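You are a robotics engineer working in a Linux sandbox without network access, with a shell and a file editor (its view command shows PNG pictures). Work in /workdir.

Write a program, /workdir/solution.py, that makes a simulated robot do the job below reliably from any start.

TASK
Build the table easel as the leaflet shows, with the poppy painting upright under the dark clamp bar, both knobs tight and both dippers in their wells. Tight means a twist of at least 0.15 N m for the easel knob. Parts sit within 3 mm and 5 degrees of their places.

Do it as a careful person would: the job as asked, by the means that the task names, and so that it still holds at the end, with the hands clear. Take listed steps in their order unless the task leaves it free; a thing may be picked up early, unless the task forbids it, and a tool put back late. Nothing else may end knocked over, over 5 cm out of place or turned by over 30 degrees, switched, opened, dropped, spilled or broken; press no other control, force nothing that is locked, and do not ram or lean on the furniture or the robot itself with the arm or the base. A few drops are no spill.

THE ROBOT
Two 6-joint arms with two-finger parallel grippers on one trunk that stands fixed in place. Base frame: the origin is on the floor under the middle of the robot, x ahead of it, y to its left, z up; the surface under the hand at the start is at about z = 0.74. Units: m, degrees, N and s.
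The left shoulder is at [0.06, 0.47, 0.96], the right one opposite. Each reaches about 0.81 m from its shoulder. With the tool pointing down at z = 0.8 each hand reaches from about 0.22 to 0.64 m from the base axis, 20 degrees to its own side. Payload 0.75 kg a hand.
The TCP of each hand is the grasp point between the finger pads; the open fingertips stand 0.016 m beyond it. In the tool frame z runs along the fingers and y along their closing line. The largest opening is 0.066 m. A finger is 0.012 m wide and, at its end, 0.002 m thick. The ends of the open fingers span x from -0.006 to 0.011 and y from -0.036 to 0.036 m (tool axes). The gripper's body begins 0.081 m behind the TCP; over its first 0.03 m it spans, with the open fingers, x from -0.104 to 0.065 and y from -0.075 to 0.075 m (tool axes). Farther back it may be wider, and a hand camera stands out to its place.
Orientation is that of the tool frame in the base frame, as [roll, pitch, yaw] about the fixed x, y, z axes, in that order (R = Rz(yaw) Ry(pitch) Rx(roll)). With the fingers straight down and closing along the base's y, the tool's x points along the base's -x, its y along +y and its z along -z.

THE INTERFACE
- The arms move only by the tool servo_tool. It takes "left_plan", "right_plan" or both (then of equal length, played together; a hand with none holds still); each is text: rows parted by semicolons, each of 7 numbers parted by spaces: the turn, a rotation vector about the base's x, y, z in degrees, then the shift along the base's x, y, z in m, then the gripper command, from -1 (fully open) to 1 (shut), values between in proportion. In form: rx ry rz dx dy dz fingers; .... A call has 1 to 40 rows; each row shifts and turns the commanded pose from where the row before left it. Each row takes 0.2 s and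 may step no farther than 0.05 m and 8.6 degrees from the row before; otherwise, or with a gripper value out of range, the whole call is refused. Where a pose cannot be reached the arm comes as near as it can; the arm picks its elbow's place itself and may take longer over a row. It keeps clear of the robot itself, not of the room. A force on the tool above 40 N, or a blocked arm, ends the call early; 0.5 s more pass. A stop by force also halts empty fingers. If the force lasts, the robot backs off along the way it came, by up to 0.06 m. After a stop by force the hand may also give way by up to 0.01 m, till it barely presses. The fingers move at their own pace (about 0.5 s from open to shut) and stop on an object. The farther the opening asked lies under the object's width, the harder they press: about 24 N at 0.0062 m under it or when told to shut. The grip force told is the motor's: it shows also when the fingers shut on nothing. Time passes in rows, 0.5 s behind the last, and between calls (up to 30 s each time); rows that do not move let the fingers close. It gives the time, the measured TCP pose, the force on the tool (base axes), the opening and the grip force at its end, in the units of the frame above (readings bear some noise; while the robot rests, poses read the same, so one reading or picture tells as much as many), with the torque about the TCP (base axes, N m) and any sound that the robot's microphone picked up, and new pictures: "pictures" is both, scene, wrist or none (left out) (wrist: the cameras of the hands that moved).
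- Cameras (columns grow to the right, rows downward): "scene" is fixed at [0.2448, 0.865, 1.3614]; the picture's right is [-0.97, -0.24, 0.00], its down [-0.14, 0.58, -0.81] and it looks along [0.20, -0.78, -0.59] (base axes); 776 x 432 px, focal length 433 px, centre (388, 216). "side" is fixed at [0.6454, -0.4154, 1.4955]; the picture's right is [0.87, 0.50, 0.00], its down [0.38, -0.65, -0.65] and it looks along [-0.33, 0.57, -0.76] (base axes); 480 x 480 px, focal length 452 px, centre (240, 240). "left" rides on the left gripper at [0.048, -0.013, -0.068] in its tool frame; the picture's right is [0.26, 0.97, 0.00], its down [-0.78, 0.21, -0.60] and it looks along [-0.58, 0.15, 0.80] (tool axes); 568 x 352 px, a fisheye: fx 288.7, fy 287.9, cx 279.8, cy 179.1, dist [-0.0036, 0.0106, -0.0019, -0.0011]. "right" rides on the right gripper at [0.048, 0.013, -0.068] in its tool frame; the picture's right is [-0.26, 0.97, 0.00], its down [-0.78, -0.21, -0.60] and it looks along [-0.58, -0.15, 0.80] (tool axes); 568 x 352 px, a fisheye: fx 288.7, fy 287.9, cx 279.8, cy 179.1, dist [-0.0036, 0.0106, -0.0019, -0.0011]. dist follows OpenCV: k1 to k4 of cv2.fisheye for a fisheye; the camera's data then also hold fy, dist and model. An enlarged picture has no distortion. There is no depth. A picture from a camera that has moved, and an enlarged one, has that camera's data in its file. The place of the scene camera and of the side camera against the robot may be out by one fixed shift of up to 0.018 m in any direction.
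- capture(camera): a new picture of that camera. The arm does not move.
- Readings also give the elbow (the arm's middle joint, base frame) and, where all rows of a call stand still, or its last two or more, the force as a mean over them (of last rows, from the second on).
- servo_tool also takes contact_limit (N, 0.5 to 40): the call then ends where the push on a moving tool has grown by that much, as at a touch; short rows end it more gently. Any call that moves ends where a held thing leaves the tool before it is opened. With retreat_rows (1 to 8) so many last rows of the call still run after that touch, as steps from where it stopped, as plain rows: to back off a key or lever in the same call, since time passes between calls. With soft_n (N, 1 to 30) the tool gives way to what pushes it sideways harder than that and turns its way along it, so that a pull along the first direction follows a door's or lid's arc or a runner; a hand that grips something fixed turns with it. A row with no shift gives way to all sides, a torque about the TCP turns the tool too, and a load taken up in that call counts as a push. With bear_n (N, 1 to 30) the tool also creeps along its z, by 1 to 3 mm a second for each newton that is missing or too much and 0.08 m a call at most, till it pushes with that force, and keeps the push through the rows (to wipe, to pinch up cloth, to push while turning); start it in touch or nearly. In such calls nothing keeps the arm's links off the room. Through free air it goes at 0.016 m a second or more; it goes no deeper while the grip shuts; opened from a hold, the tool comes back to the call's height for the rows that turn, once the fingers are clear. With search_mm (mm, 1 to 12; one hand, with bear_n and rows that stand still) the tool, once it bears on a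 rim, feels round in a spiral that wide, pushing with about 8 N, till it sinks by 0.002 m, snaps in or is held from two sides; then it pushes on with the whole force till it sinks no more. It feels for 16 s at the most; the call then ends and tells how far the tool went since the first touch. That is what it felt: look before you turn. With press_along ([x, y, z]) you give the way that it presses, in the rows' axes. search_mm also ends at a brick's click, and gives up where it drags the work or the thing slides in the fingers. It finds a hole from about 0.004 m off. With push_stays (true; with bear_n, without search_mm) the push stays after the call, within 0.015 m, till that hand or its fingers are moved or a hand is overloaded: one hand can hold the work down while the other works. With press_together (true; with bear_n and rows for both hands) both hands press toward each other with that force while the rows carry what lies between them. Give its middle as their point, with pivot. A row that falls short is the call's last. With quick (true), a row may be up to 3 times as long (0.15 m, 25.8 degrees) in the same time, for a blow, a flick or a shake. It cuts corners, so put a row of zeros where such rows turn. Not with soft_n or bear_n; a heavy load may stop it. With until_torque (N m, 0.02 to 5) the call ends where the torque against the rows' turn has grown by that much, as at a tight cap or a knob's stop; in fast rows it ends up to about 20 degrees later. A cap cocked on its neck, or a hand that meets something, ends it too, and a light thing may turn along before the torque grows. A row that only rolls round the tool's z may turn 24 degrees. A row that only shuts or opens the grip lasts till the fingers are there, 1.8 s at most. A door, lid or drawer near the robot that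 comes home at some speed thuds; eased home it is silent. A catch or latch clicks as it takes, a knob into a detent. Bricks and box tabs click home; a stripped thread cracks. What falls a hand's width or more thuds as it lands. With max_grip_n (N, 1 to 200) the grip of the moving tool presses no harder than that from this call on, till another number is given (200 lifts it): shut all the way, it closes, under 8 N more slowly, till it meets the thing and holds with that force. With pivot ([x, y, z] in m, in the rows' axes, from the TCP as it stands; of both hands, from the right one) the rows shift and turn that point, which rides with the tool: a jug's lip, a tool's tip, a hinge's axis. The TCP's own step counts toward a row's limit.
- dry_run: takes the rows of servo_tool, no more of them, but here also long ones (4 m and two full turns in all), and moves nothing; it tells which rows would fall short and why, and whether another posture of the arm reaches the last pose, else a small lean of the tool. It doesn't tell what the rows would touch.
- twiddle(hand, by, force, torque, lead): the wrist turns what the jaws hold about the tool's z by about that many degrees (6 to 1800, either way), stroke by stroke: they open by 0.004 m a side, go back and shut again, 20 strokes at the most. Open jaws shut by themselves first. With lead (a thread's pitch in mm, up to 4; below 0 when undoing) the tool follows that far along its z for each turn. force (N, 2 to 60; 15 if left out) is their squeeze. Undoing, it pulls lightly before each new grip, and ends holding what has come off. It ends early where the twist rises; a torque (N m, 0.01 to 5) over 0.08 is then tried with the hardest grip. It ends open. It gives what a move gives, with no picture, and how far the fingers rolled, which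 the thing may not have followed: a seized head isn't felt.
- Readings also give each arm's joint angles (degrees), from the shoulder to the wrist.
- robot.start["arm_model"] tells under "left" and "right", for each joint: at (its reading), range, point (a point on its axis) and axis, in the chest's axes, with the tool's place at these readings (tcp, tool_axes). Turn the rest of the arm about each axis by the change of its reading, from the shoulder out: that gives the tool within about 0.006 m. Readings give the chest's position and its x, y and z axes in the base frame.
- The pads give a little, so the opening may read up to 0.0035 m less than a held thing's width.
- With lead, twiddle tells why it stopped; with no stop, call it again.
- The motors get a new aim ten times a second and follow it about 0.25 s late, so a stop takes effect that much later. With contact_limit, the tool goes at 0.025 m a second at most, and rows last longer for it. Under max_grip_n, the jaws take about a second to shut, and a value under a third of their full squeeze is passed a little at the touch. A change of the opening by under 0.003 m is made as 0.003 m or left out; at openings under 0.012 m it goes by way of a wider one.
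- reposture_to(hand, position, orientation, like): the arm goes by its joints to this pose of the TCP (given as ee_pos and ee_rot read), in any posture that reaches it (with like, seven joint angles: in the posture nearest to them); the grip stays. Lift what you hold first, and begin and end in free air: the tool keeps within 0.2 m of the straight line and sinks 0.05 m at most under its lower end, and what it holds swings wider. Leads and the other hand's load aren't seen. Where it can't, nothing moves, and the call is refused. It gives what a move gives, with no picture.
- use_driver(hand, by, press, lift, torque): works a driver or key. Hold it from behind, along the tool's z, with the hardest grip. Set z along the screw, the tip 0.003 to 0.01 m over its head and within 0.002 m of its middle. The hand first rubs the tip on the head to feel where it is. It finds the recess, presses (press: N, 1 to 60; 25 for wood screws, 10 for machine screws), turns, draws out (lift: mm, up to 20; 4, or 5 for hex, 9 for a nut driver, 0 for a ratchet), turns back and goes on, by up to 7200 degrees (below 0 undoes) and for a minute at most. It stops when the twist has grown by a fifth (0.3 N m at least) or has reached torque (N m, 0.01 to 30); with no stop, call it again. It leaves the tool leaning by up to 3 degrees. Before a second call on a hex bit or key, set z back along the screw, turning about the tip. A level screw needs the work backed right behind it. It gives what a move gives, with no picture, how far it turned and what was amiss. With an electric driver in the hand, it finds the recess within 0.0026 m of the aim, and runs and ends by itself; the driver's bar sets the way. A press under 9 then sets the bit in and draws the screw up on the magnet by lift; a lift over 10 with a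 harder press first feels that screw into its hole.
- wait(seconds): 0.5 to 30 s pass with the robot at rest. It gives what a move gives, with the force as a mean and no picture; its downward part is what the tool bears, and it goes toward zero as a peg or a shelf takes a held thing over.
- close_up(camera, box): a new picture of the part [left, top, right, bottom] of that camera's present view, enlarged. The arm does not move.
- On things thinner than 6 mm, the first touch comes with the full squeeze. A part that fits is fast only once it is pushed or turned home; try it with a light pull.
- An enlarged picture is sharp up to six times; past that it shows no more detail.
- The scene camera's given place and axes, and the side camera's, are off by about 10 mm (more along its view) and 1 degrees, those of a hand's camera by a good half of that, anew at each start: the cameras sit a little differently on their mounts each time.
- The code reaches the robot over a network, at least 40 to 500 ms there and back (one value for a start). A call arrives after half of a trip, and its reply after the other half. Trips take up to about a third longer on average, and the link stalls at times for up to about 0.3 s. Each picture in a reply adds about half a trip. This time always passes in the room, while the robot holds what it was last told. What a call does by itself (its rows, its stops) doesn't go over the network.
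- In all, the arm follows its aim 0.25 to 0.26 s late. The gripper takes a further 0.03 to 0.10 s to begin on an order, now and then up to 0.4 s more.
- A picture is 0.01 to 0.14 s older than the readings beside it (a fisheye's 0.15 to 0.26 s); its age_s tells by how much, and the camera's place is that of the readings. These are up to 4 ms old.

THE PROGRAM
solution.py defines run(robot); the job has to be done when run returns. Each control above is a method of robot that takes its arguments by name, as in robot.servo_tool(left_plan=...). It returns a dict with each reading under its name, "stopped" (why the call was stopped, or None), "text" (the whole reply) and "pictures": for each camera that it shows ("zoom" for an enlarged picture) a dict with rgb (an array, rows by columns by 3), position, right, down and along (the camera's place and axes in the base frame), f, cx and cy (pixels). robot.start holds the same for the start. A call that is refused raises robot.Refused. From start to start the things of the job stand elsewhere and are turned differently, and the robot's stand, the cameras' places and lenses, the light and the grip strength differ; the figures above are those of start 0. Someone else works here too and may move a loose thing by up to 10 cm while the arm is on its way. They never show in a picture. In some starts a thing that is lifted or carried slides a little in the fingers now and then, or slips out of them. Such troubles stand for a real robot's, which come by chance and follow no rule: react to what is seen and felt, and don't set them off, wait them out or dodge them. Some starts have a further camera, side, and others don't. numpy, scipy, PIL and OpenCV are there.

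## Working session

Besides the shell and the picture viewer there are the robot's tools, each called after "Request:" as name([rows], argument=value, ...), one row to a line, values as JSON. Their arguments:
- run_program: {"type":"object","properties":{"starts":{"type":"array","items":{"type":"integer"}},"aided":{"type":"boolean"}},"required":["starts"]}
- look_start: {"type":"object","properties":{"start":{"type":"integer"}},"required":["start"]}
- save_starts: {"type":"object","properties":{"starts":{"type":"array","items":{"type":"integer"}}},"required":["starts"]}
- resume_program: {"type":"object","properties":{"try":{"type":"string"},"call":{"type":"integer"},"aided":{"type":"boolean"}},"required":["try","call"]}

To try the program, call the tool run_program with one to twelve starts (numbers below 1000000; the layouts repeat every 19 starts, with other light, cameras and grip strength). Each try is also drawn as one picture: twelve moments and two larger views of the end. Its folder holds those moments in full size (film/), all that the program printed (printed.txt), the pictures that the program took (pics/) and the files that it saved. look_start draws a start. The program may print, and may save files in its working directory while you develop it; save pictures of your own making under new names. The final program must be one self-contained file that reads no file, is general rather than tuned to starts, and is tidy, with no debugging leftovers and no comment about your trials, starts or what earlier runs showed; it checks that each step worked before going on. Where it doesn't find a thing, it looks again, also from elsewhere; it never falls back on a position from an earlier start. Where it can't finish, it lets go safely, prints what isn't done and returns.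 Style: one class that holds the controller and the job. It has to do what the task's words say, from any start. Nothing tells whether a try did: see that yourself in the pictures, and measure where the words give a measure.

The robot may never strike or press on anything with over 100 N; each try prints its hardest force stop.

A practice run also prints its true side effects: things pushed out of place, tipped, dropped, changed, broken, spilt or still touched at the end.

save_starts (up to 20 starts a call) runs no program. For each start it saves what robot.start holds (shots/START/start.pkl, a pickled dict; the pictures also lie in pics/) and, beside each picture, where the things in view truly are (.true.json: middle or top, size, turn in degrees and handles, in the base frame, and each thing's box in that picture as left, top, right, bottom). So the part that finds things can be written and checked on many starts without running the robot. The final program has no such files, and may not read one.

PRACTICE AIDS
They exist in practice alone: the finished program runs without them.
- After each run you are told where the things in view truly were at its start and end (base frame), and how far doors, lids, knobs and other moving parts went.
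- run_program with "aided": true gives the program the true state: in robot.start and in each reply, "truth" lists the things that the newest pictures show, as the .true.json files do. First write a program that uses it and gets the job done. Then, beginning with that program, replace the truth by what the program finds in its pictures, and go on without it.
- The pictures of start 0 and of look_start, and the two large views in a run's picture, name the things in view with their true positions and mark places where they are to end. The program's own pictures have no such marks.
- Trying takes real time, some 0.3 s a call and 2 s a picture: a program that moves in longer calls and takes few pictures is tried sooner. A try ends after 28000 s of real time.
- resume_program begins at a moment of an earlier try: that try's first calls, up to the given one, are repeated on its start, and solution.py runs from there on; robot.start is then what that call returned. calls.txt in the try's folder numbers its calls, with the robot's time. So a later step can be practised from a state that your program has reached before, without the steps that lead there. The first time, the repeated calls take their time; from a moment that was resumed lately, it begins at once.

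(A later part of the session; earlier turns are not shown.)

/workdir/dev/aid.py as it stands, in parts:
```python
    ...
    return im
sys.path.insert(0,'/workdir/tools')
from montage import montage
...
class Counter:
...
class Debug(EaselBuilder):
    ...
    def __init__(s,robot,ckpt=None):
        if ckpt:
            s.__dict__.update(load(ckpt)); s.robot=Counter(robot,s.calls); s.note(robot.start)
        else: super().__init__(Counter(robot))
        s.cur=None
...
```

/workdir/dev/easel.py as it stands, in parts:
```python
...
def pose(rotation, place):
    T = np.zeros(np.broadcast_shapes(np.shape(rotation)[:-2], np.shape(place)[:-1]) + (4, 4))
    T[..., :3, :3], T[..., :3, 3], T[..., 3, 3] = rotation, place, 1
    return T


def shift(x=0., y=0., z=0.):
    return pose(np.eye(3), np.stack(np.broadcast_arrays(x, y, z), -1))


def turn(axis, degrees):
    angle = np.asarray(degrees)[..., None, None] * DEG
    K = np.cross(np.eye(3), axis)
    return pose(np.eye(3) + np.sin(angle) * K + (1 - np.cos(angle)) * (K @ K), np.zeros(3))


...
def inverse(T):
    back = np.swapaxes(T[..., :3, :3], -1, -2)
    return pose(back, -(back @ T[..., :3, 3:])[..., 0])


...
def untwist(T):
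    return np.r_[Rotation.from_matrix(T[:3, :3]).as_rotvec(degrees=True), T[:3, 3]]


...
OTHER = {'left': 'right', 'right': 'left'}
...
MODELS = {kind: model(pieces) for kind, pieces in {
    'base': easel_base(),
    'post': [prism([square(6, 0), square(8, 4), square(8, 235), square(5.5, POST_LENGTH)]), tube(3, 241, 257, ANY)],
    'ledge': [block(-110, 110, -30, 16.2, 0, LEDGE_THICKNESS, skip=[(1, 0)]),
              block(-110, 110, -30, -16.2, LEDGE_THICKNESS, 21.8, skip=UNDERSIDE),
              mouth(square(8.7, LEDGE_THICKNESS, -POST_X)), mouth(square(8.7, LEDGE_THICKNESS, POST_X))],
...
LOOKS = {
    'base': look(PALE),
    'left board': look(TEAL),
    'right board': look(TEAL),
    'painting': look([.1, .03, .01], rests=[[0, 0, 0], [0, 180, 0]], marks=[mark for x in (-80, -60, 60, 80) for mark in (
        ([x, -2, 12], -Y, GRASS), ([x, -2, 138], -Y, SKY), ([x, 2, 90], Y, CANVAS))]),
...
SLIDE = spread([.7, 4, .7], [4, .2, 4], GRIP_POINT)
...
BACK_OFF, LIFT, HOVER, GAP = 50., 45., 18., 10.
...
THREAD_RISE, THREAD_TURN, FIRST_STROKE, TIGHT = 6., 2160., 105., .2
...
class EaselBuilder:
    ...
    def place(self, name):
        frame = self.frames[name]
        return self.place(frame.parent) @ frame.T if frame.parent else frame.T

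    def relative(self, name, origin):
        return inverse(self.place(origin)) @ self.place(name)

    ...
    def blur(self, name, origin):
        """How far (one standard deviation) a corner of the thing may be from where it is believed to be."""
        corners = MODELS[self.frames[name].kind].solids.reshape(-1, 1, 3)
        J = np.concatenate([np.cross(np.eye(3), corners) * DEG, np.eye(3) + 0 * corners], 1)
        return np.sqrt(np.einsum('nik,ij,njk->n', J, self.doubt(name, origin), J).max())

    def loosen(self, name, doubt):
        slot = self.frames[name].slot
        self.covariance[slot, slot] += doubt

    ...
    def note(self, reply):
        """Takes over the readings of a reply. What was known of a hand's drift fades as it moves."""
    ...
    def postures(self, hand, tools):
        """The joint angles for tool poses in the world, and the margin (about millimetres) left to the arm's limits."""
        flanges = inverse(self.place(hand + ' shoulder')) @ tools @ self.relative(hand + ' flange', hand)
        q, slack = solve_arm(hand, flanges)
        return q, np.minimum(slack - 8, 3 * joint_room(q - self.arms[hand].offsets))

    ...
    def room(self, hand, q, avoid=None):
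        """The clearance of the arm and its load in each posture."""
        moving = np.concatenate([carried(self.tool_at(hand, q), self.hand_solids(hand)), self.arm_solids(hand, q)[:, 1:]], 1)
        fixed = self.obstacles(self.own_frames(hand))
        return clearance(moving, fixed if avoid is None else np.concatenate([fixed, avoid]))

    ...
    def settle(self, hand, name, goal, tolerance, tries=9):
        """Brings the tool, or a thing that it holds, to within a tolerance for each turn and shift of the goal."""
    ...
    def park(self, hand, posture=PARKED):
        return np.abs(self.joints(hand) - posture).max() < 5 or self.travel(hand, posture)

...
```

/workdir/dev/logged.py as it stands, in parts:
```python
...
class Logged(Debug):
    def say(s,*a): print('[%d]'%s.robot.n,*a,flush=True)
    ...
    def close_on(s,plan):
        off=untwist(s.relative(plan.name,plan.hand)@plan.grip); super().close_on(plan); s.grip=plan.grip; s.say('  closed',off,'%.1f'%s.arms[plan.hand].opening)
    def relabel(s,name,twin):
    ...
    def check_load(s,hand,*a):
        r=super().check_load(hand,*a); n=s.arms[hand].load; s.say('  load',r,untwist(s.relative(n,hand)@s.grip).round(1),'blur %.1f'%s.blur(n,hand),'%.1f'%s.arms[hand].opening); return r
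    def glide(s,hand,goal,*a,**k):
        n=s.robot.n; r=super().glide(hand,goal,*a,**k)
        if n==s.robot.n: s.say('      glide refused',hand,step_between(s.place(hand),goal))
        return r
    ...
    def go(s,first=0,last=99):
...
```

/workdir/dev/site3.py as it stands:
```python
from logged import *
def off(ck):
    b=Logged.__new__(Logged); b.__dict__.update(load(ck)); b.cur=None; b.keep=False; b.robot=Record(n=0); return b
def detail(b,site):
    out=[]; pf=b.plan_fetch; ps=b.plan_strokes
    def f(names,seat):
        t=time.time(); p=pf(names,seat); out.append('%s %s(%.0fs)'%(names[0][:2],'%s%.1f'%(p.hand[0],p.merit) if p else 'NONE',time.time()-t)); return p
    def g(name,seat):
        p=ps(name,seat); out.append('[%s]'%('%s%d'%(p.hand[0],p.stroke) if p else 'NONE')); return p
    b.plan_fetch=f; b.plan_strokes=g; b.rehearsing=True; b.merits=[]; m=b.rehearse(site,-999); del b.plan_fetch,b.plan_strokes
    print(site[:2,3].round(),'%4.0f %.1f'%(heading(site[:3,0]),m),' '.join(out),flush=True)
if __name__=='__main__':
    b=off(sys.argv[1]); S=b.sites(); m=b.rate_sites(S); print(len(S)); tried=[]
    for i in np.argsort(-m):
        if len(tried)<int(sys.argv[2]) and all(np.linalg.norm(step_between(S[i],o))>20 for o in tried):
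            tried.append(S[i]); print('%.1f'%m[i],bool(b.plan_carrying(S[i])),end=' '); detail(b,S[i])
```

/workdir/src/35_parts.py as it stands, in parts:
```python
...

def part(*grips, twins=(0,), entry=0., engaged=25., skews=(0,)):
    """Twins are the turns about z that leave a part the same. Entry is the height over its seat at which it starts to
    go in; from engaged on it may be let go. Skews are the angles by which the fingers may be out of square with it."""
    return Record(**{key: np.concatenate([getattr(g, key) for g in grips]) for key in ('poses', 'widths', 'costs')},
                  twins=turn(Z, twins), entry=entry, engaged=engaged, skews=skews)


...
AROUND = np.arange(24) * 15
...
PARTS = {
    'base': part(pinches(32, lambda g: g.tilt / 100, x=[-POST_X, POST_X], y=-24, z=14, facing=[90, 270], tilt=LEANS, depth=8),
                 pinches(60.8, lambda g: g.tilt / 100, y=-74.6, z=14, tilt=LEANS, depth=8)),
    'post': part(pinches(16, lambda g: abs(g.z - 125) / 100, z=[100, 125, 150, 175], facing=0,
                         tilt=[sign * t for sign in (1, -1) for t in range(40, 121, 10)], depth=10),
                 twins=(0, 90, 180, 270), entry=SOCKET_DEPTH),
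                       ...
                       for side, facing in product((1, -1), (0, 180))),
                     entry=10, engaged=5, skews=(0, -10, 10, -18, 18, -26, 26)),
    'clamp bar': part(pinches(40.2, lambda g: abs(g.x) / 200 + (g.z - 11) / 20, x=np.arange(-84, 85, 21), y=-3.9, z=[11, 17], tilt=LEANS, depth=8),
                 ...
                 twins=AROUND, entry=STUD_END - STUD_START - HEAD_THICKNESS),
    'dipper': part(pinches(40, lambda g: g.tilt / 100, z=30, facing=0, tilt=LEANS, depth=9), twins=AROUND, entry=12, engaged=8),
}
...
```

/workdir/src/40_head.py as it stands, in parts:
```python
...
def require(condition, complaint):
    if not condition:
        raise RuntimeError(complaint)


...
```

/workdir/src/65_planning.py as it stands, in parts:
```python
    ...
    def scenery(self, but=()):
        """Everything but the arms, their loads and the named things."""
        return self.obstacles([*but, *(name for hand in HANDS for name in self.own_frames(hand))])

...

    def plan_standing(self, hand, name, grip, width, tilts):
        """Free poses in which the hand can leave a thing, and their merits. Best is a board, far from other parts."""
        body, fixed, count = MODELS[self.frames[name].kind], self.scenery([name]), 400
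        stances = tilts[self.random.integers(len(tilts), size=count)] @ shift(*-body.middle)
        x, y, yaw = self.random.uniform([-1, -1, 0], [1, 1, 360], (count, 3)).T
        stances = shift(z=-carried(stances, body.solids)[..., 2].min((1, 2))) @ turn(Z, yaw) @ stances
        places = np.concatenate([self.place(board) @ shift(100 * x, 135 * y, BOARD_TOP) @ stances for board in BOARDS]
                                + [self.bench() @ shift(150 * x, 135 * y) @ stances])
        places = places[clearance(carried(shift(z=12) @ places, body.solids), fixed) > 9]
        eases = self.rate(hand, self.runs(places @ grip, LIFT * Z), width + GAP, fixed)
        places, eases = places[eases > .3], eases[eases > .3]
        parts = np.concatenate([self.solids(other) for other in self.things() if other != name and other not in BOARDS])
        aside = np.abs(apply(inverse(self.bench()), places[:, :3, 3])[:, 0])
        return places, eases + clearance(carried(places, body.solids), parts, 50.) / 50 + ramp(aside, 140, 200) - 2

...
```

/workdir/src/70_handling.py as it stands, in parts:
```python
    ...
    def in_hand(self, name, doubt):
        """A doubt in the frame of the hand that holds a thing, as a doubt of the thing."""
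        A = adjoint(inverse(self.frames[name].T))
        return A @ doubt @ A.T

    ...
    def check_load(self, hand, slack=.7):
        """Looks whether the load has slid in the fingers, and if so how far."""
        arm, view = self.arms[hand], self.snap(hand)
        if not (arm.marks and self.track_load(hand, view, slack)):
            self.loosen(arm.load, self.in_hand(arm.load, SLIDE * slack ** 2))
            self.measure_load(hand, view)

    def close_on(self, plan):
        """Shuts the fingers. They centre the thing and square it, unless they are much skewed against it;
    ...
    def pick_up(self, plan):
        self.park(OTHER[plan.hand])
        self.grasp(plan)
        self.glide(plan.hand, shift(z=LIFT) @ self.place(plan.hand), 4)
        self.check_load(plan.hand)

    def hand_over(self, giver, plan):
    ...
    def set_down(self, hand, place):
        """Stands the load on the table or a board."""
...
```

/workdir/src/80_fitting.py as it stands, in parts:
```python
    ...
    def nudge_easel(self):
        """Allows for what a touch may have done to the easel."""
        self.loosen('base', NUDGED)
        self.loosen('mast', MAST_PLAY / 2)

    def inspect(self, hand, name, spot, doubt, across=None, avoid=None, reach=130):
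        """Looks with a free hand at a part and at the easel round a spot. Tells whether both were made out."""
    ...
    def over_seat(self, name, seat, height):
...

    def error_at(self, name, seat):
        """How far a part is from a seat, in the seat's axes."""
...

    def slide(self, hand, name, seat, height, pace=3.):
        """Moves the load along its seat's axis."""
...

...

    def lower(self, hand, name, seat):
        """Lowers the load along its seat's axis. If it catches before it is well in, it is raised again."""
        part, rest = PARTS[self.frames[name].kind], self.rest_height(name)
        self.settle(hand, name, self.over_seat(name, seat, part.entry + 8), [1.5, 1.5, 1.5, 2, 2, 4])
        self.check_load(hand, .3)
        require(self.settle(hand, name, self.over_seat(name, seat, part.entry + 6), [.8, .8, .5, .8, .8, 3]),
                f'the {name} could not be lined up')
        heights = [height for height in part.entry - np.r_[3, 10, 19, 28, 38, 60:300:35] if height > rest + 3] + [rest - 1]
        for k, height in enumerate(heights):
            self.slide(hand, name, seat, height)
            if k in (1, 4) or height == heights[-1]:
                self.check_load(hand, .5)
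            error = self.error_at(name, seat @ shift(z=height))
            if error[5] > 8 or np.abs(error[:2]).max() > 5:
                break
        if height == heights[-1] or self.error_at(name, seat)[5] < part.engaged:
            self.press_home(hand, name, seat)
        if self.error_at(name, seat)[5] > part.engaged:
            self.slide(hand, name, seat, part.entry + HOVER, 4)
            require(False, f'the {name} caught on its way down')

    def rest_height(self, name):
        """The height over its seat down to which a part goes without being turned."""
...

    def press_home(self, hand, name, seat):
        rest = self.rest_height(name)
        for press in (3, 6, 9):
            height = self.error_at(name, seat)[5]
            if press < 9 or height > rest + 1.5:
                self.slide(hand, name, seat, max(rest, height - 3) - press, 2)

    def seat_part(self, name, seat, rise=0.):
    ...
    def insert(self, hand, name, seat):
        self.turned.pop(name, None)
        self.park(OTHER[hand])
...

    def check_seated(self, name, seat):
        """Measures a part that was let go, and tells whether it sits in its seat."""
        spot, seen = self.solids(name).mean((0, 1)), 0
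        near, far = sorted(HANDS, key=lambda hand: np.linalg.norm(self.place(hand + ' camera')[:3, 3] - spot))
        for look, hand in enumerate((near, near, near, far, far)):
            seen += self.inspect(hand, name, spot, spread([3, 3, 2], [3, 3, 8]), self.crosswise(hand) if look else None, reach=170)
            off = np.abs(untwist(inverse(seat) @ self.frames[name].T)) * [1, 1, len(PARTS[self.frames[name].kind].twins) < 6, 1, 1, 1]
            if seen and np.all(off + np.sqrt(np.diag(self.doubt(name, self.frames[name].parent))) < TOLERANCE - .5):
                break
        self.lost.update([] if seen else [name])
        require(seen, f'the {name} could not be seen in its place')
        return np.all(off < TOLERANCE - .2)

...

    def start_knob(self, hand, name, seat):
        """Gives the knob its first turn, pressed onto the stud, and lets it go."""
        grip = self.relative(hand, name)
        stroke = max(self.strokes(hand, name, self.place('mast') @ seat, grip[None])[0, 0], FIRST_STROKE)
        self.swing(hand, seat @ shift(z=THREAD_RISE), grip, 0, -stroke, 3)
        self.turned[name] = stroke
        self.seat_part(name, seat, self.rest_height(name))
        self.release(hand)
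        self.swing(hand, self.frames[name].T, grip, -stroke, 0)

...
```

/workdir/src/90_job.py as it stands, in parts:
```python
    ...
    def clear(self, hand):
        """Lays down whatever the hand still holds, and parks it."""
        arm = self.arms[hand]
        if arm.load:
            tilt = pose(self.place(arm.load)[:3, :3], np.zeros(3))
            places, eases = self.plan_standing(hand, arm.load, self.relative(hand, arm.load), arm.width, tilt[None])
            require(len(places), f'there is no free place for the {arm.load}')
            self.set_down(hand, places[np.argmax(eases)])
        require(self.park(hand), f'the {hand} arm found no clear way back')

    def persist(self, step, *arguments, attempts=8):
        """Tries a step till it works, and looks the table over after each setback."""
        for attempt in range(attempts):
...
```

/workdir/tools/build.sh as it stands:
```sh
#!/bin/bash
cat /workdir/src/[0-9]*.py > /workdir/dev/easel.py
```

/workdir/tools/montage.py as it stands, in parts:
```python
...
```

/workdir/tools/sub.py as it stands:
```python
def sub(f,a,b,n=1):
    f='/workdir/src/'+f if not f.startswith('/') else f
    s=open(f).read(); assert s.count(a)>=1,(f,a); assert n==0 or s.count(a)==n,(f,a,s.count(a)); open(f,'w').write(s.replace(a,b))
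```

```bash
cd /workdir; d=runs/027_start15; ls $d | grep -E 'v0(09|10)'; grep -E '^(9[3-9]|10[0-3]) ' $d/calls.txt; python3 tools/montage.py view/a.png 2 1.0 $d/v0096_right.jpg $d/v0101_right.jpg $d/film/03_*.png $d/film/04_*.png; ls $d/film
```

```text
v0096_right.jpg
v0101_right.jpg
v0108_right.jpg
93 239.0 s servo_tool
94 242.2 s servo_tool
95 243.2 s wait
96 243.3 s capture
97 245.0 s servo_tool
98 246.2 s servo_tool
99 251.9 s servo_tool
100 253.0 s wait
101 253.1 s capture
102 254.8 s servo_tool
103 256.6 s servo_tool
00_0s.png
01_35s.png
02_109s.png
03_233s.png
04_331s.png
05_470s.png
06_649s.png
07_898s.png
08_1172s.png
09_1445s.png
10_1687s.png
11_1962s.png
```

View /workdir/view/a.png

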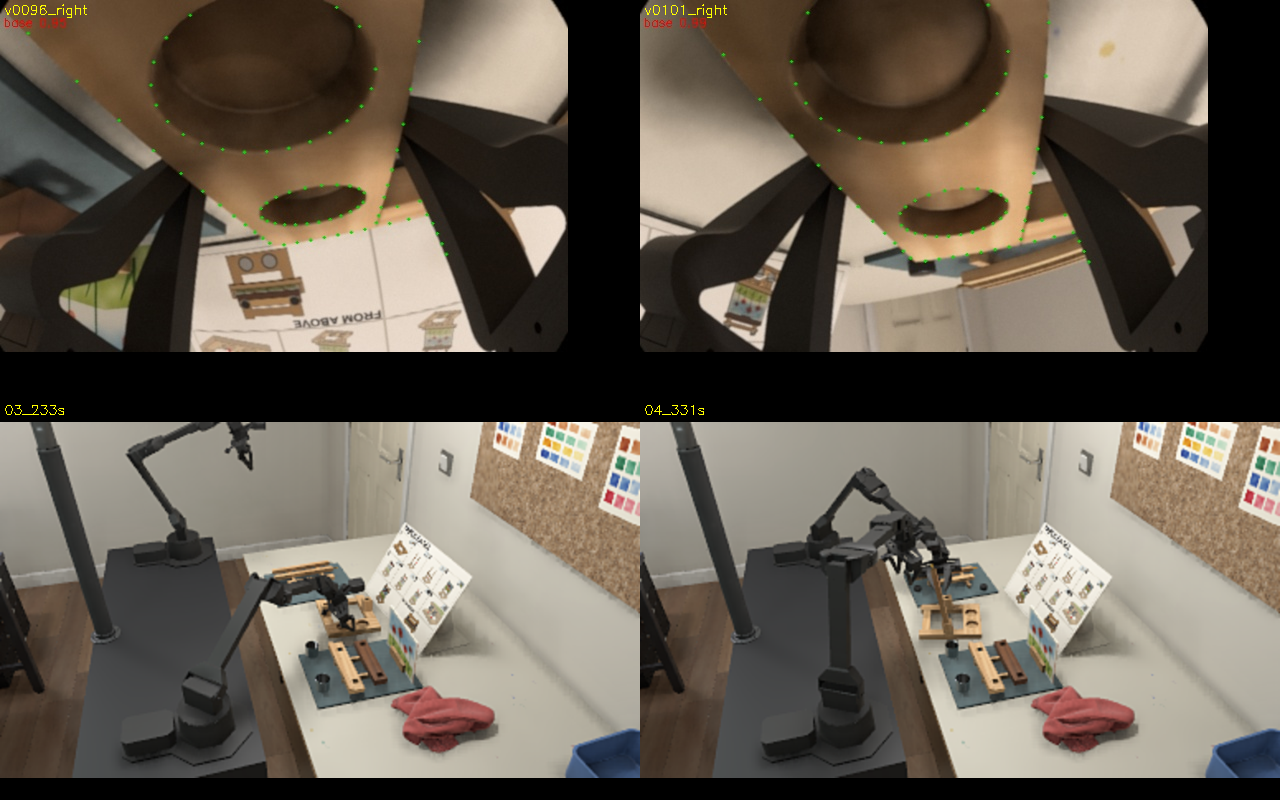

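```bash
cd /workdir; ls runs/027_start15 | grep -v '^v0' ; cat > /tmp/e2.py <<'E'
import sys; sys.path.insert(0,'/workdir/tools')
from sub import sub
S='/workdir/src/'
sub(S+'70_handling.py','''        if not (arm.marks and self.track_load(hand, view, slack)):
            self.loosen(arm.load, self.in_hand(arm.load, SLIDE * slack ** 2))
            self.measure_load(hand, view)
''','''        tracked = arm.marks and self.track_load(hand, view, slack)
        if not tracked:
            self.loosen(arm.load, self.in_hand(arm.load, SLIDE * slack ** 2))
        if not tracked or self.blur(arm.load, hand) > 8:
            self.measure_load(hand, view)
''')
sub(S+'70_handling.py','''        self.glide(plan.hand, shift(z=LIFT) @ self.place(plan.hand), 4)
        self.check_load(plan.hand)
''','''        self.lift(plan.hand)

    def lift(self, hand):
        """Raises the load, and raises it further while that frees it from what is round it."""
        for rise in (LIFT, 18, 18):
            tools = shift(z=[0, rise]) @ self.place(hand)
            here, there = self.room(hand, self.postures(hand, tools)[0])
            if rise < LIFT and (here > 26 or there < here + 3):
                break
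            self.glide(hand, tools[1], 4)
            self.check_load(hand)
''')
sub(S+'35_parts.py','''def part(*grips, twins=(0,), entry=0., engaged=25., skews=(0,)):
    """Twins are the turns about z that leave a part the same. Entry is the height over its seat at which it starts to
    go in; from engaged on it may be let go. Skews are the angles by which the fingers may be out of square with it."""''',
'''def part(*grips, twins=(0,), entry=0., engaged=25., presses=(3, 6, 9), skews=(0,)):
    """Twins are the turns about z that leave a part the same. Entry is the height over its seat at which it starts to
    go in; from engaged on it may be let go. Presses are the depths aimed for below the seat to get it home.
    Skews are the angles by which the fingers may be out of square with it."""''')
sub(S+'35_parts.py','entry=entry, engaged=engaged, skews=skews)','entry=entry, engaged=engaged, presses=presses, skews=skews)')
sub(S+'35_parts.py','entry=10, engaged=5, skews','entry=10, engaged=5, presses=(2,), skews')
sub(S+'35_parts.py','''twins=AROUND, entry=12, engaged=8),''','''twins=AROUND, entry=12, engaged=7, presses=(3, 6)),''')
sub(S+'80_fitting.py','''    def lower(self, hand, name, seat):''','''    def come_down(self, hand, name, seat):
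        """Brings the load to just over its entry. All the last steps go down, so that no joint has to turn back."""
        entry = PARTS[self.frames[name].kind].entry
        self.settle(hand, name, self.over_seat(name, seat, entry + HOVER), [1.5, 1.5, 1.5, 3, 3, 5], 3)
        self.check_load(hand, .3)
        for attempt in range(5):
            for height in entry + np.array([14, 10, 6.5, 3.5]):
                self.glide(hand, self.over_seat(name, seat, height) @ self.relative(hand, name), 3)
            if np.all(np.abs(self.error_at(name, seat @ shift(z=height))) < np.multiply([.8, .8, .5, .8, .8, 3], 1 + attempt / 4)):
                return
        require(False, f'the {name} could not be lined up')

    def lower(self, hand, name, seat):''')
sub(S+'80_fitting.py','''        self.settle(hand, name, self.over_seat(name, seat, part.entry + 8), [1.5, 1.5, 1.5, 2, 2, 4])
        self.check_load(hand, .3)
        require(self.settle(hand, name, self.over_seat(name, seat, part.entry + 6), [.8, .8, .5, .8, .8, 3]),
                f'the {name} could not be lined up')
''','''        self.come_down(hand, name, seat)
''')
sub(S+'80_fitting.py','''        if self.error_at(name, seat)[5] > part.engaged:
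            self.slide(hand, name, seat, part.entry + HOVER, 4)
            require(False, f'the {name} caught on its way down')
''','''        if self.error_at(name, seat)[5] > part.engaged or self.frames[name].kind == 'knob' and not self.on_stud(hand, name, seat):
            self.slide(hand, name, seat, part.entry + HOVER, 4)
            require(False, f'the {name} caught on its way down')
''')
sub(S+'80_fitting.py','''        rest = self.rest_height(name)
        for press in (3, 6, 9):
            height = self.error_at(name, seat)[5]
            if press < 9 or height > rest + 1.5:
                self.slide(hand, name, seat, max(rest, height - 3) - press, 2)
''','''        rest = self.rest_height(name)
        for press in PARTS[self.frames[name].kind].presses:
            height = self.error_at(name, seat)[5]
            if press == 3 or height > rest + press / 3:
                self.slide(hand, name, seat, max(rest, height - 3) - press, 2)
''')
sub(S+'80_fitting.py','''    def start_knob(self, hand, name, seat):
        """Gives the knob its first turn, pressed onto the stud, and lets it go."""
''','''    def on_stud(self, hand, name, seat):
        """Looks from the side whether the held knob has gone over the stud's tip, down to the thread."""
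        self.nudge_easel()
        self.inspect(OTHER[hand], name, self.place(name)[:3, 3], self.in_hand(name, SLIDE), Z)
        return np.all(np.abs(self.error_at(name, seat @ shift(z=THREAD_RISE))[3:]) < [2.5, 2.5, 2])

    def start_knob(self, hand, name, seat):
        """Gives the knob its first turn, pressed onto the stud, and lets it go."""
        self.park(OTHER[hand])
''')
sub(S+'80_fitting.py','''            off = np.abs(untwist(inverse(seat) @ self.frames[name].T)) * [1, 1, len(PARTS[self.frames[name].kind].twins) < 6, 1, 1, 1]
''','''            off = untwist(inverse(seat) @ self.frames[name].T)
            off = np.abs(off) * [1, 1, len(PARTS[self.frames[name].kind].twins) < 6, 1, 1, off[5] > 0]
''')
sub(S+'90_job.py','''        if arm.load:
            tilt = pose(self.place(arm.load)[:3, :3], np.zeros(3))
            places, eases = self.plan_standing(hand, arm.load, self.relative(hand, arm.load), arm.width, tilt[None])
            require(len(places), f'there is no free place for the {arm.load}')
            self.set_down(hand, places[np.argmax(eases)])
''','''        if arm.load:
            tilts = np.r_[LOOKS[self.frames[arm.load].kind].rests, turn(X, [90, -90, 180]), turn(Y, [90, -90])]
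            for tilt in tilts:
                places, eases = self.plan_standing(hand, arm.load, self.relative(hand, arm.load), arm.width, tilt[None], 2000)
                if len(places):
                    break
            require(len(places), f'there is no free place for the {arm.load}')
            self.set_down(hand, places[np.argmax(eases)])
''')
sub(S+'65_planning.py','''    def plan_standing(self, hand, name, grip, width, tilts):''','''    def plan_standing(self, hand, name, grip, width, tilts, count=400):''')
sub(S+'65_planning.py','''        body, fixed, count = MODELS[self.frames[name].kind], self.scenery([name]), 400
''','''        body, fixed = MODELS[self.frames[name].kind], self.scenery([name])
''')
D='/workdir/dev/'
sub(D+'logged.py','''        r=super().check_load(hand,*a); n=s.arms[hand].load; s.say('  load',r,''','''        s.how=''; super().check_load(hand,*a); n=s.arms[hand].load; s.say('  load',s.how or 'kept',''')
sub(D+'logged.py','''    def glide(s,''','''    how=''
    def track_load(s,hand,*a):
        n=s.arms[hand].load; T=s.frames[n].T; r=super().track_load(hand,*a); s.how+='lost' if not r else '' if s.frames[n].T is T else 'MOVED'; return r
    def measure_load(s,hand,view): s.how+='meas'; super().measure_load(hand,view)
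    def come_down(s,hand,name,seat):
        n=s.robot.n; super().come_down(hand,name,seat); s.say('      came',s.robot.n-n,s.error_at(name,seat@shift(z=PARTS[s.frames[name].kind].entry+3.5)).round(1))
    def on_stud(s,hand,name,seat):
        e=s.error_at(name,seat).round(1); r=super().on_stud(hand,name,seat); s.say('  on stud',r,e,s.error_at(name,seat).round(1)); return r
    def glide(s,''')
sub(D+'logged.py','''super().close_on(plan); s.grip=plan.grip; s.say('  closed',off,'%.1f'%s.arms[plan.hand].opening)''','''super().close_on(plan); s.grip=plan.grip; a=s.arms[plan.hand]; s.say('  closed',off.round(1),untwist(s.relative(plan.name,plan.hand)@plan.grip).round(1),'%.1f'%a.opening,'marks',a.marks and len(a.marks.uv))''')
sub(D+'aid.py','''s.robot=Counter(robot,s.calls); s.note(robot.start)''','''s.robot=Counter(robot,s.calls); s.note(robot.start)
            for a in s.arms.values(): a.marks=getattr(a,'marks',None)''')
E
python3 /tmp/e2.py && tools/build.sh && cd dev && cat > r2.py <<'E'
from site3 import *
for ck,h in(('027_start8/ck_s8','left'),('027_start9/ck_s10','left')):
    b=off('/workdir/runs/'+ck+'.pk'); arm=b.arms[h]
    for tilt in np.r_[LOOKS[b.frames[arm.load].kind].rests, turn(X, [90, -90, 180]), turn(Y, [90, -90])]:
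        t=time.time(); p,e=b.plan_standing(h,arm.load,b.relative(h,arm.load),arm.width,tilt[None],2000); print(ck,len(p),'%.1fs'%(time.time()-t))
E
python3 r2.py
```

```text
calls.txt
ck_s0.pk
ck_s1.pk
ck_s10.pk
ck_s11.pk
ck_s12.pk
ck_s13.pk
ck_s14.pk
ck_s15.pk
ck_s2.pk
ck_s3.pk
ck_s4.pk
ck_s5.pk
ck_s6.pk
ck_s7.pk
ck_s8.pk
ck_s9.pk
film
film.png
pics
printed.txt
solution.py
v1002_left.jpg
v1005_left.jpg
v1009_right.jpg
v1014_right.jpg
v1024_left.jpg
views.pk
027_start8/ck_s8 0 0.9s
027_start8/ck_s8 0 0.9s
027_start8/ck_s8 0 0.7s
027_start8/ck_s8 0 0.9s
027_start8/ck_s8 0 0.4s
027_start8/ck_s8 506 0.5s
027_start9/ck_s10 0 0.5s
027_start9/ck_s10 0 0.5s
027_start9/ck_s10 0 0.5s
027_start9/ck_s10 0 0.4s
027_start9/ck_s10 0 0.5s
027_start9/ck_s10 456 0.4s
027_start9/ck_s10 0 0.3s
```

```bash
cd /workdir; cat > /tmp/e3.py <<'E'
import sys; sys.path.insert(0,'/workdir/tools')
from sub import sub
S='/workdir/src/'
sub(S+'90_job.py','''            tilts = np.r_[LOOKS[self.frames[arm.load].kind].rests, turn(X, [90, -90, 180]), turn(Y, [90, -90])]
            for tilt in tilts:
                places, eases = self.plan_standing(hand, arm.load, self.relative(hand, arm.load), arm.width, tilt[None], 2000)
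''','''            lying = turn(X, 90) if arm.load == 'painting' else LOOKS[self.frames[arm.load].kind].rests[0]
            for slant in (0, 15, 30, 45, 60):
                tilts = turn(X, slant) @ turn(Z, AROUND) @ lying
                places, eases = self.plan_standing(hand, arm.load, self.relative(hand, arm.load), arm.width, tilts, 2000)
''')
sub(S+'90_job.py','"""Lays down whatever the hand still holds, and parks it."""','"""Lays down whatever the hand still holds, as flat as the grip allows, and parks the hand."""')
E
python3 /tmp/e3.py && tools/build.sh && cd dev && cat > r2.py <<'E'
from site3 import *
for ck,h in(('027_start8/ck_s8','left'),('027_start9/ck_s10','left')):
    b=off('/workdir/runs/'+ck+'.pk'); arm=b.arms[h]
    for sl in (0,15,30,45):
        t=time.time(); p,e=b.plan_standing(h,arm.load,b.relative(h,arm.load),arm.width,turn(X,sl)@turn(Z,AROUND),2000); print(ck,len(p),'%.1fs'%(time.time()-t))
E
python3 r2.py; cat /workdir/solution.py
```

```text
027_start8/ck_s8 0 1.0s
027_start8/ck_s8 61 1.0s
027_start8/ck_s8 193 1.0s
027_start8/ck_s8 265 1.0s
027_start9/ck_s10 0 0.7s
027_start9/ck_s10 44 1.0s
027_start9/ck_s10 164 0.7s
027_start9/ck_s10 252 0.7s
import sys; sys.path.insert(0,'/workdir/dev')
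from logged import *
def run(robot):
    Logged(robot).go()
```

Request:
run_program(starts=[23,25,26,27,28,29,31,32,33,35,36,37])

```text
start 23: the program ran to its end; ended at 187 s after 73 calls; force stops 0; side effects: easel base is still touched; picture: runs/028_start23/film.png
truly, at the start (base frame, m): easel base middle [0.476, 0.006, 0.773], turned -95.0 degrees; easel post middle [0.455, 0.345, 0.773], turned -90.0 degrees; water dipper middle [0.545, -0.3, 0.769], turned -83.0 degrees; easel post middle [0.455, 0.295, 0.773], turned -90.0 degrees; water dipper middle [0.342, -0.278, 0.769], turned -99.0 degrees; easel ledge middle [0.411, -0.271, 0.776], turned -97.0 degrees; poppy painting middle [0.587, -0.292, 0.824], turned -97.0 degrees; easel clamp bar middle [0.489, -0.28, 0.771], turned -97.0 degrees; easel head rail middle [0.455, 0.235, 0.772], turned 0.0 degrees; easel knob middle [0.388, 0.141, 0.758], turned 106.0 degrees; easel knob middle [0.565, 0.167, 0.758], turned -90.0 degrees; easel parts board middle [0.455, 0.255, 0.752], turned -90.0 degrees
truly, at the end (base frame, m): easel base middle [0.474, 0.008, 0.807], turned -95.0 degrees; easel post middle [0.455, 0.345, 0.773], turned -90.0 degrees; water dipper middle [0.545, -0.3, 0.769], turned -83.0 degrees; easel post middle [0.455, 0.295, 0.773], turned -90.0 degrees; water dipper middle [0.342, -0.278, 0.769], turned -99.0 degrees; easel ledge middle [0.411, -0.271, 0.776], turned -97.0 degrees; poppy painting middle [0.587, -0.292, 0.824], turned -97.0 degrees; easel clamp bar middle [0.489, -0.28, 0.771], turned -97.0 degrees; easel head rail middle [0.455, 0.235, 0.772], turned 0.0 degrees; easel knob middle [0.388, 0.141, 0.758], turned 106.0 degrees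; easel knob middle [0.565, 0.167, 0.758], turned -90.0 degrees; easel parts board middle [0.455, 0.255, 0.752], turned -90.0 degrees; easel parts board middle [0.453, -0.276, 0.759], turned -97.0 degrees; easel leaflet middle [0.778, 0.011, 0.873], turned -100.0 degrees
 call 54 t=126 cpu=69
[54] STEP 4 clearing the knob 2 away
== s4 call 54 t=126 cpu=69
[54] STEP 5 standing the base
[54] site [364.  20.] 90 [-53.6, -13.3, -14.1, -13.5, -14.3, -14.1, -7.0, -20.2, -20.2, -20.2, -20.2, -20.2, -8.4, -27.3, -9.3] cpu 84
[54] pick base left skew 0 merit 1.52 [  3. -75.  22.] [ 0.  0. -1.]
[70]   closed [-0.1  0.   0.2  0.6 -0.4 -0.7] [-0.2  0.   0.2  0.7  0.  -0.4] 60.8 marks 97
[73]   load kept [-0.2  0.   0.2  0.7  0.  -0.4] blur 1.5 60.8
Traceback (most recent call last):
  File "/workdir/dev/logged.py", line 78, in go
    s.say('STEP',i,what); ok=s.persist(step,*args,attempts=s.attempts); s.checkpoint('s%d'%i)
                             ~~~~~~~~~^^^^^^^^^^^^^^^^^^^^^^^^^^^^^^^^
  File "/workdir/dev/easel.py", line 2078, in persist
    step(*arguments)
    ~~~~^^^^^^^^^^^^
  File "/workdir/dev/easel.py", line 2041, in place_base
    self.pick_up(self.plan_carrying(self.site))
    ~~~~~~~~~~~~^^^^^^^^^^^^^^^^^^^^^^^^^^^^^^^
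  File "/workdir/dev/logged.py", line 33, in pick_up
    return super().pick_up(plan)
           ~~~~~~~~~~~~~~~^^^^^^
  File "/workdir/dev/easel.py", line 1671, in pick_up
    self.lift(plan.hand)
    ~~~~~~~~~^^^^^^^^^^^
  File "/workdir/dev/easel.py", line 1681, in lift
    self.check_load(hand)
    ~~~~~~~~~~~~~~~^^^^^^
  File "/workdir/dev/logged.py", line 39, in check_load
    s.how=''; super().check_load(hand,*a); n=s.arms[hand].load; s.say('  load',s.how or 'kept',untwist(s.relative(n,hand)@s.grip).round(1),'blur %.1f'%s.blur(n,hand),'%.1f'%s.arms[hand].opening); return r
                                                                                                                                                                                                           ^
NameError: name 'r' is not defined

start 25: the program ran to its end; ended at 176 s after 67 calls; force stops 0; side effects: easel base is still touched; picture: runs/028_start25/film.png
truly, at the start (base frame, m): easel base middle [0.53, 0.017, 0.773], turned -100.0 degrees; easel post middle [0.507, 0.356, 0.773], turned -88.0 degrees; water dipper middle [0.393, -0.149, 0.769], turned 20.0 degrees; easel post middle [0.509, 0.306, 0.773], turned -88.0 degrees; water dipper middle [0.377, -0.281, 0.769], turned -96.0 degrees; easel ledge middle [0.454, -0.243, 0.776], turned -96.0 degrees; poppy painting middle [0.63, -0.261, 0.824], turned -96.0 degrees; easel clamp bar middle [0.555, -0.278, 0.769], turned 87.0 degrees; easel head rail middle [0.51, 0.246, 0.772], turned 2.0 degrees; easel knob middle [0.538, 0.187, 0.758], turned -155.0 degrees; easel knob middle [0.623, 0.181, 0.758], turned -88.0 degrees; easel parts board middle [0.496, -0.248, 0.759], turned -96.0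 degrees; easel parts board middle [0.51, 0.266, 0.752], turned -88.0 degrees
truly, at the end (base frame, m): easel base middle [0.529, 0.02, 0.803], turned -100.0 degrees; easel post middle [0.507, 0.356, 0.773], turned -88.0 degrees; water dipper middle [0.393, -0.149, 0.769], turned 20.0 degrees; easel post middle [0.509, 0.306, 0.773], turned -88.0 degrees; water dipper middle [0.377, -0.281, 0.769], turned -96.0 degrees; easel ledge middle [0.454, -0.243, 0.776], turned -96.0 degrees; poppy painting middle [0.63, -0.261, 0.824], turned -96.0 degrees; easel clamp bar middle [0.555, -0.278, 0.769], turned 87.0 degrees; easel head rail middle [0.51, 0.246, 0.772], turned 2.0 degrees; easel knob middle [0.538, 0.187, 0.758], turned -155.0 degrees; easel knob middle [0.623, 0.181, 0.758], turned -88.0 degrees; easel parts board middle [0.51, 0.266, 0.752], turned -88.0 degrees; easel leaflet middle [0.82, -0.053, 0.873], turned -97.0 degrees; easel parts board middle [0.496, -0.248, 0.759], turned -96.0 degrees
aring the knob 2 away
== s4 call 53 t=120 cpu=62
[53] STEP 5 standing the base
[53] site [388.  28.] 0 [-59.3, -26.6, -27.4, -28.0, -27.1, -30.1, -30.1, -28.1, -27.8, -43.7, -28.5, -28.2, -30.1, -44.7, -31.0, -30.1, -29.0, -31.1, -32.0] cpu 171
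[53] pick base left skew 0 merit 2.12 [-75. -28.  21.] [ 0.    0.17 -0.98]
[64]   closed [ 0.1 -0.   0.3 -1.3 -0.4  0.5] [-0.  -0.   0.2 -1.2  0.2 -0.3] 31.6 marks 47
[67]   load kept [-0.  -0.   0.2 -1.2  0.2 -0.3] blur 1.7 31.6
Traceback (most recent call last):
  File "/workdir/dev/logged.py", line 78, in go
    s.say('STEP',i,what); ok=s.persist(step,*args,attempts=s.attempts); s.checkpoint('s%d'%i)
                             ~~~~~~~~~^^^^^^^^^^^^^^^^^^^^^^^^^^^^^^^^
  File "/workdir/dev/easel.py", line 2078, in persist
    step(*arguments)
    ~~~~^^^^^^^^^^^^
  File "/workdir/dev/easel.py", line 2041, in place_base
    self.pick_up(self.plan_carrying(self.site))
    ~~~~~~~~~~~~^^^^^^^^^^^^^^^^^^^^^^^^^^^^^^^
  File "/workdir/dev/logged.py", line 33, in pick_up
    return super().pick_up(plan)
           ~~~~~~~~~~~~~~~^^^^^^
  File "/workdir/dev/easel.py", line 1671, in pick_up
    self.lift(plan.hand)
    ~~~~~~~~~^^^^^^^^^^^
  File "/workdir/dev/easel.py", line 1681, in lift
    self.check_load(hand)
    ~~~~~~~~~~~~~~~^^^^^^
  File "/workdir/dev/logged.py", line 39, in check_load
    s.how=''; super().check_load(hand,*a); n=s.arms[hand].load; s.say('  load',s.how or 'kept',untwist(s.relative(n,hand)@s.grip).round(1),'blur %.1f'%s.blur(n,hand),'%.1f'%s.arms[hand].opening); return r
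                                                                                                                                                                                                           ^
NameError: name 'r' is not defined

start 26: the program ran to its end; ended at 175 s after 76 calls; force stops 0; side effects: easel knob0 is still touched; picture: runs/028_start26/film.png
truly, at the start (base frame, m): easel base middle [0.482, 0.009, 0.773], turned 99.0 degrees; easel post middle [0.455, 0.345, 0.773], turned -90.0 degrees; water dipper middle [0.341, -0.151, 0.769], turned 15.0 degrees; easel post middle [0.455, 0.295, 0.773], turned -90.0 degrees; water dipper middle [0.326, -0.337, 0.769], turned 88.0 degrees; easel ledge middle [0.413, -0.255, 0.776], turned -90.0 degrees; poppy painting middle [0.59, -0.255, 0.824], turned -90.0 degrees; easel clamp bar middle [0.491, -0.255, 0.771], turned -90.0 degrees; easel head rail middle [0.455, 0.235, 0.772], turned 0.0 degrees; easel knob middle [0.335, 0.124, 0.754], turned 93.0 degrees; easel knob middle [0.565, 0.167, 0.758], turned -90.0 degrees; easel parts board middle [0.455, 0.255, 0.752], turned -90.0 degrees; easel parts board middle [0.455, -0.255, 0.759], turned -90.0 degrees; easel leaflet middle [0.731, -0.018, 0.873], turned -90.0 degrees
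truly, at the end (base frame, m): easel base middle [0.482, 0.009, 0.773], turned 99.0 degrees; easel post middle [0.455, 0.345, 0.773], turned -90.0 degrees; water dipper middle [0.341, -0.151, 0.769], turned 15.0 degrees; easel post middle [0.455, 0.295, 0.773], turned -90.0 degrees; water dipper middle [0.326, -0.337, 0.769], turned 88.0 degrees; easel ledge middle [0.413, -0.255, 0.776], turned -90.0 degrees; poppy painting middle [0.59, -0.255, 0.824], turned -90.0 degrees; easel clamp bar middle [0.491, -0.255, 0.771], turned -90.0 degrees; easel head rail middle [0.455, 0.235, 0.772], turned 0.0 degrees; easel knob middle [0.336, 0.123, 0.794], turned 93.0 degrees; easel knob middle [0.565, 0.167, 0.758], turned -90.0 degrees; easel parts board middle [0.455, 0.255, 0.752], turned -90.0 degrees; easel parts board middle [0.455, -0.255, 0.759], turned -90.0 degrees; easel leaflet middle [0.731, -0.018, 0.873], turned -90.0 degrees
9 50 | knob 2 339 124 754 111 LOST set()
== s0 call 55 t=118 cpu=71
[55] STEP 1 clearing the dipper 1 away
== s1 call 55 t=118 cpu=71
[55] STEP 2 clearing the dipper 2 away
== s2 call 55 t=118 cpu=71
[55] STEP 3 clearing the knob 1 away
== s3 call 55 t=118 cpu=71
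[55] STEP 4 clearing the knob 2 away
[55] pick knob 2 right skew 0 merit 2.04 [ 1. -1. 20.] [ 0.3  -0.17 -0.94]
[73]   closed [ 0.1  0.1 -0.2 -0.6 -0.2 -0.3] [-0.7  0.6  0.2 -1.6 -0.3 -0.3] 26.4 marks 43
[76]   load kept [-0.7  0.6  0.2 -1.6 -0.3 -0.3] blur 1.1 26.4
Traceback (most recent call last):
  File "/workdir/dev/logged.py", line 78, in go
    s.say('STEP',i,what); ok=s.persist(step,*args,attempts=s.attempts); s.checkpoint('s%d'%i)
                             ~~~~~~~~~^^^^^^^^^^^^^^^^^^^^^^^^^^^^^^^^
  File "/workdir/dev/easel.py", line 2078, in persist
    step(*arguments)
    ~~~~^^^^^^^^^^^^
  File "/workdir/dev/easel.py", line 1967, in tidy
    self.pick_up(plan)
    ~~~~~~~~~~~~^^^^^^
  File "/workdir/dev/logged.py", line 33, in pick_up
    return super().pick_up(plan)
           ~~~~~~~~~~~~~~~^^^^^^
  File "/workdir/dev/easel.py", line 1671, in pick_up
    self.lift(plan.hand)
    ~~~~~~~~~^^^^^^^^^^^
  File "/workdir/dev/easel.py", line 1681, in lift
    self.check_load(hand)
    ~~~~~~~~~~~~~~~^^^^^^
  File "/workdir/dev/logged.py", line 39, in check_load
    s.how=''; super().check_load(hand,*a); n=s.arms[hand].load; s.say('  load',s.how or 'kept',untwist(s.relative(n,hand)@s.grip).round(1),'blur %.1f'%s.blur(n,hand),'%.1f'%s.arms[hand].opening); return r
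                                                                                                                                                                                                           ^
NameError: name 'r' is not defined

start 27: the program ran to its end; ended at 166 s after 70 calls; force stops 0; side effects: easel knob0 is still touched; picture: runs/028_start27/film.png
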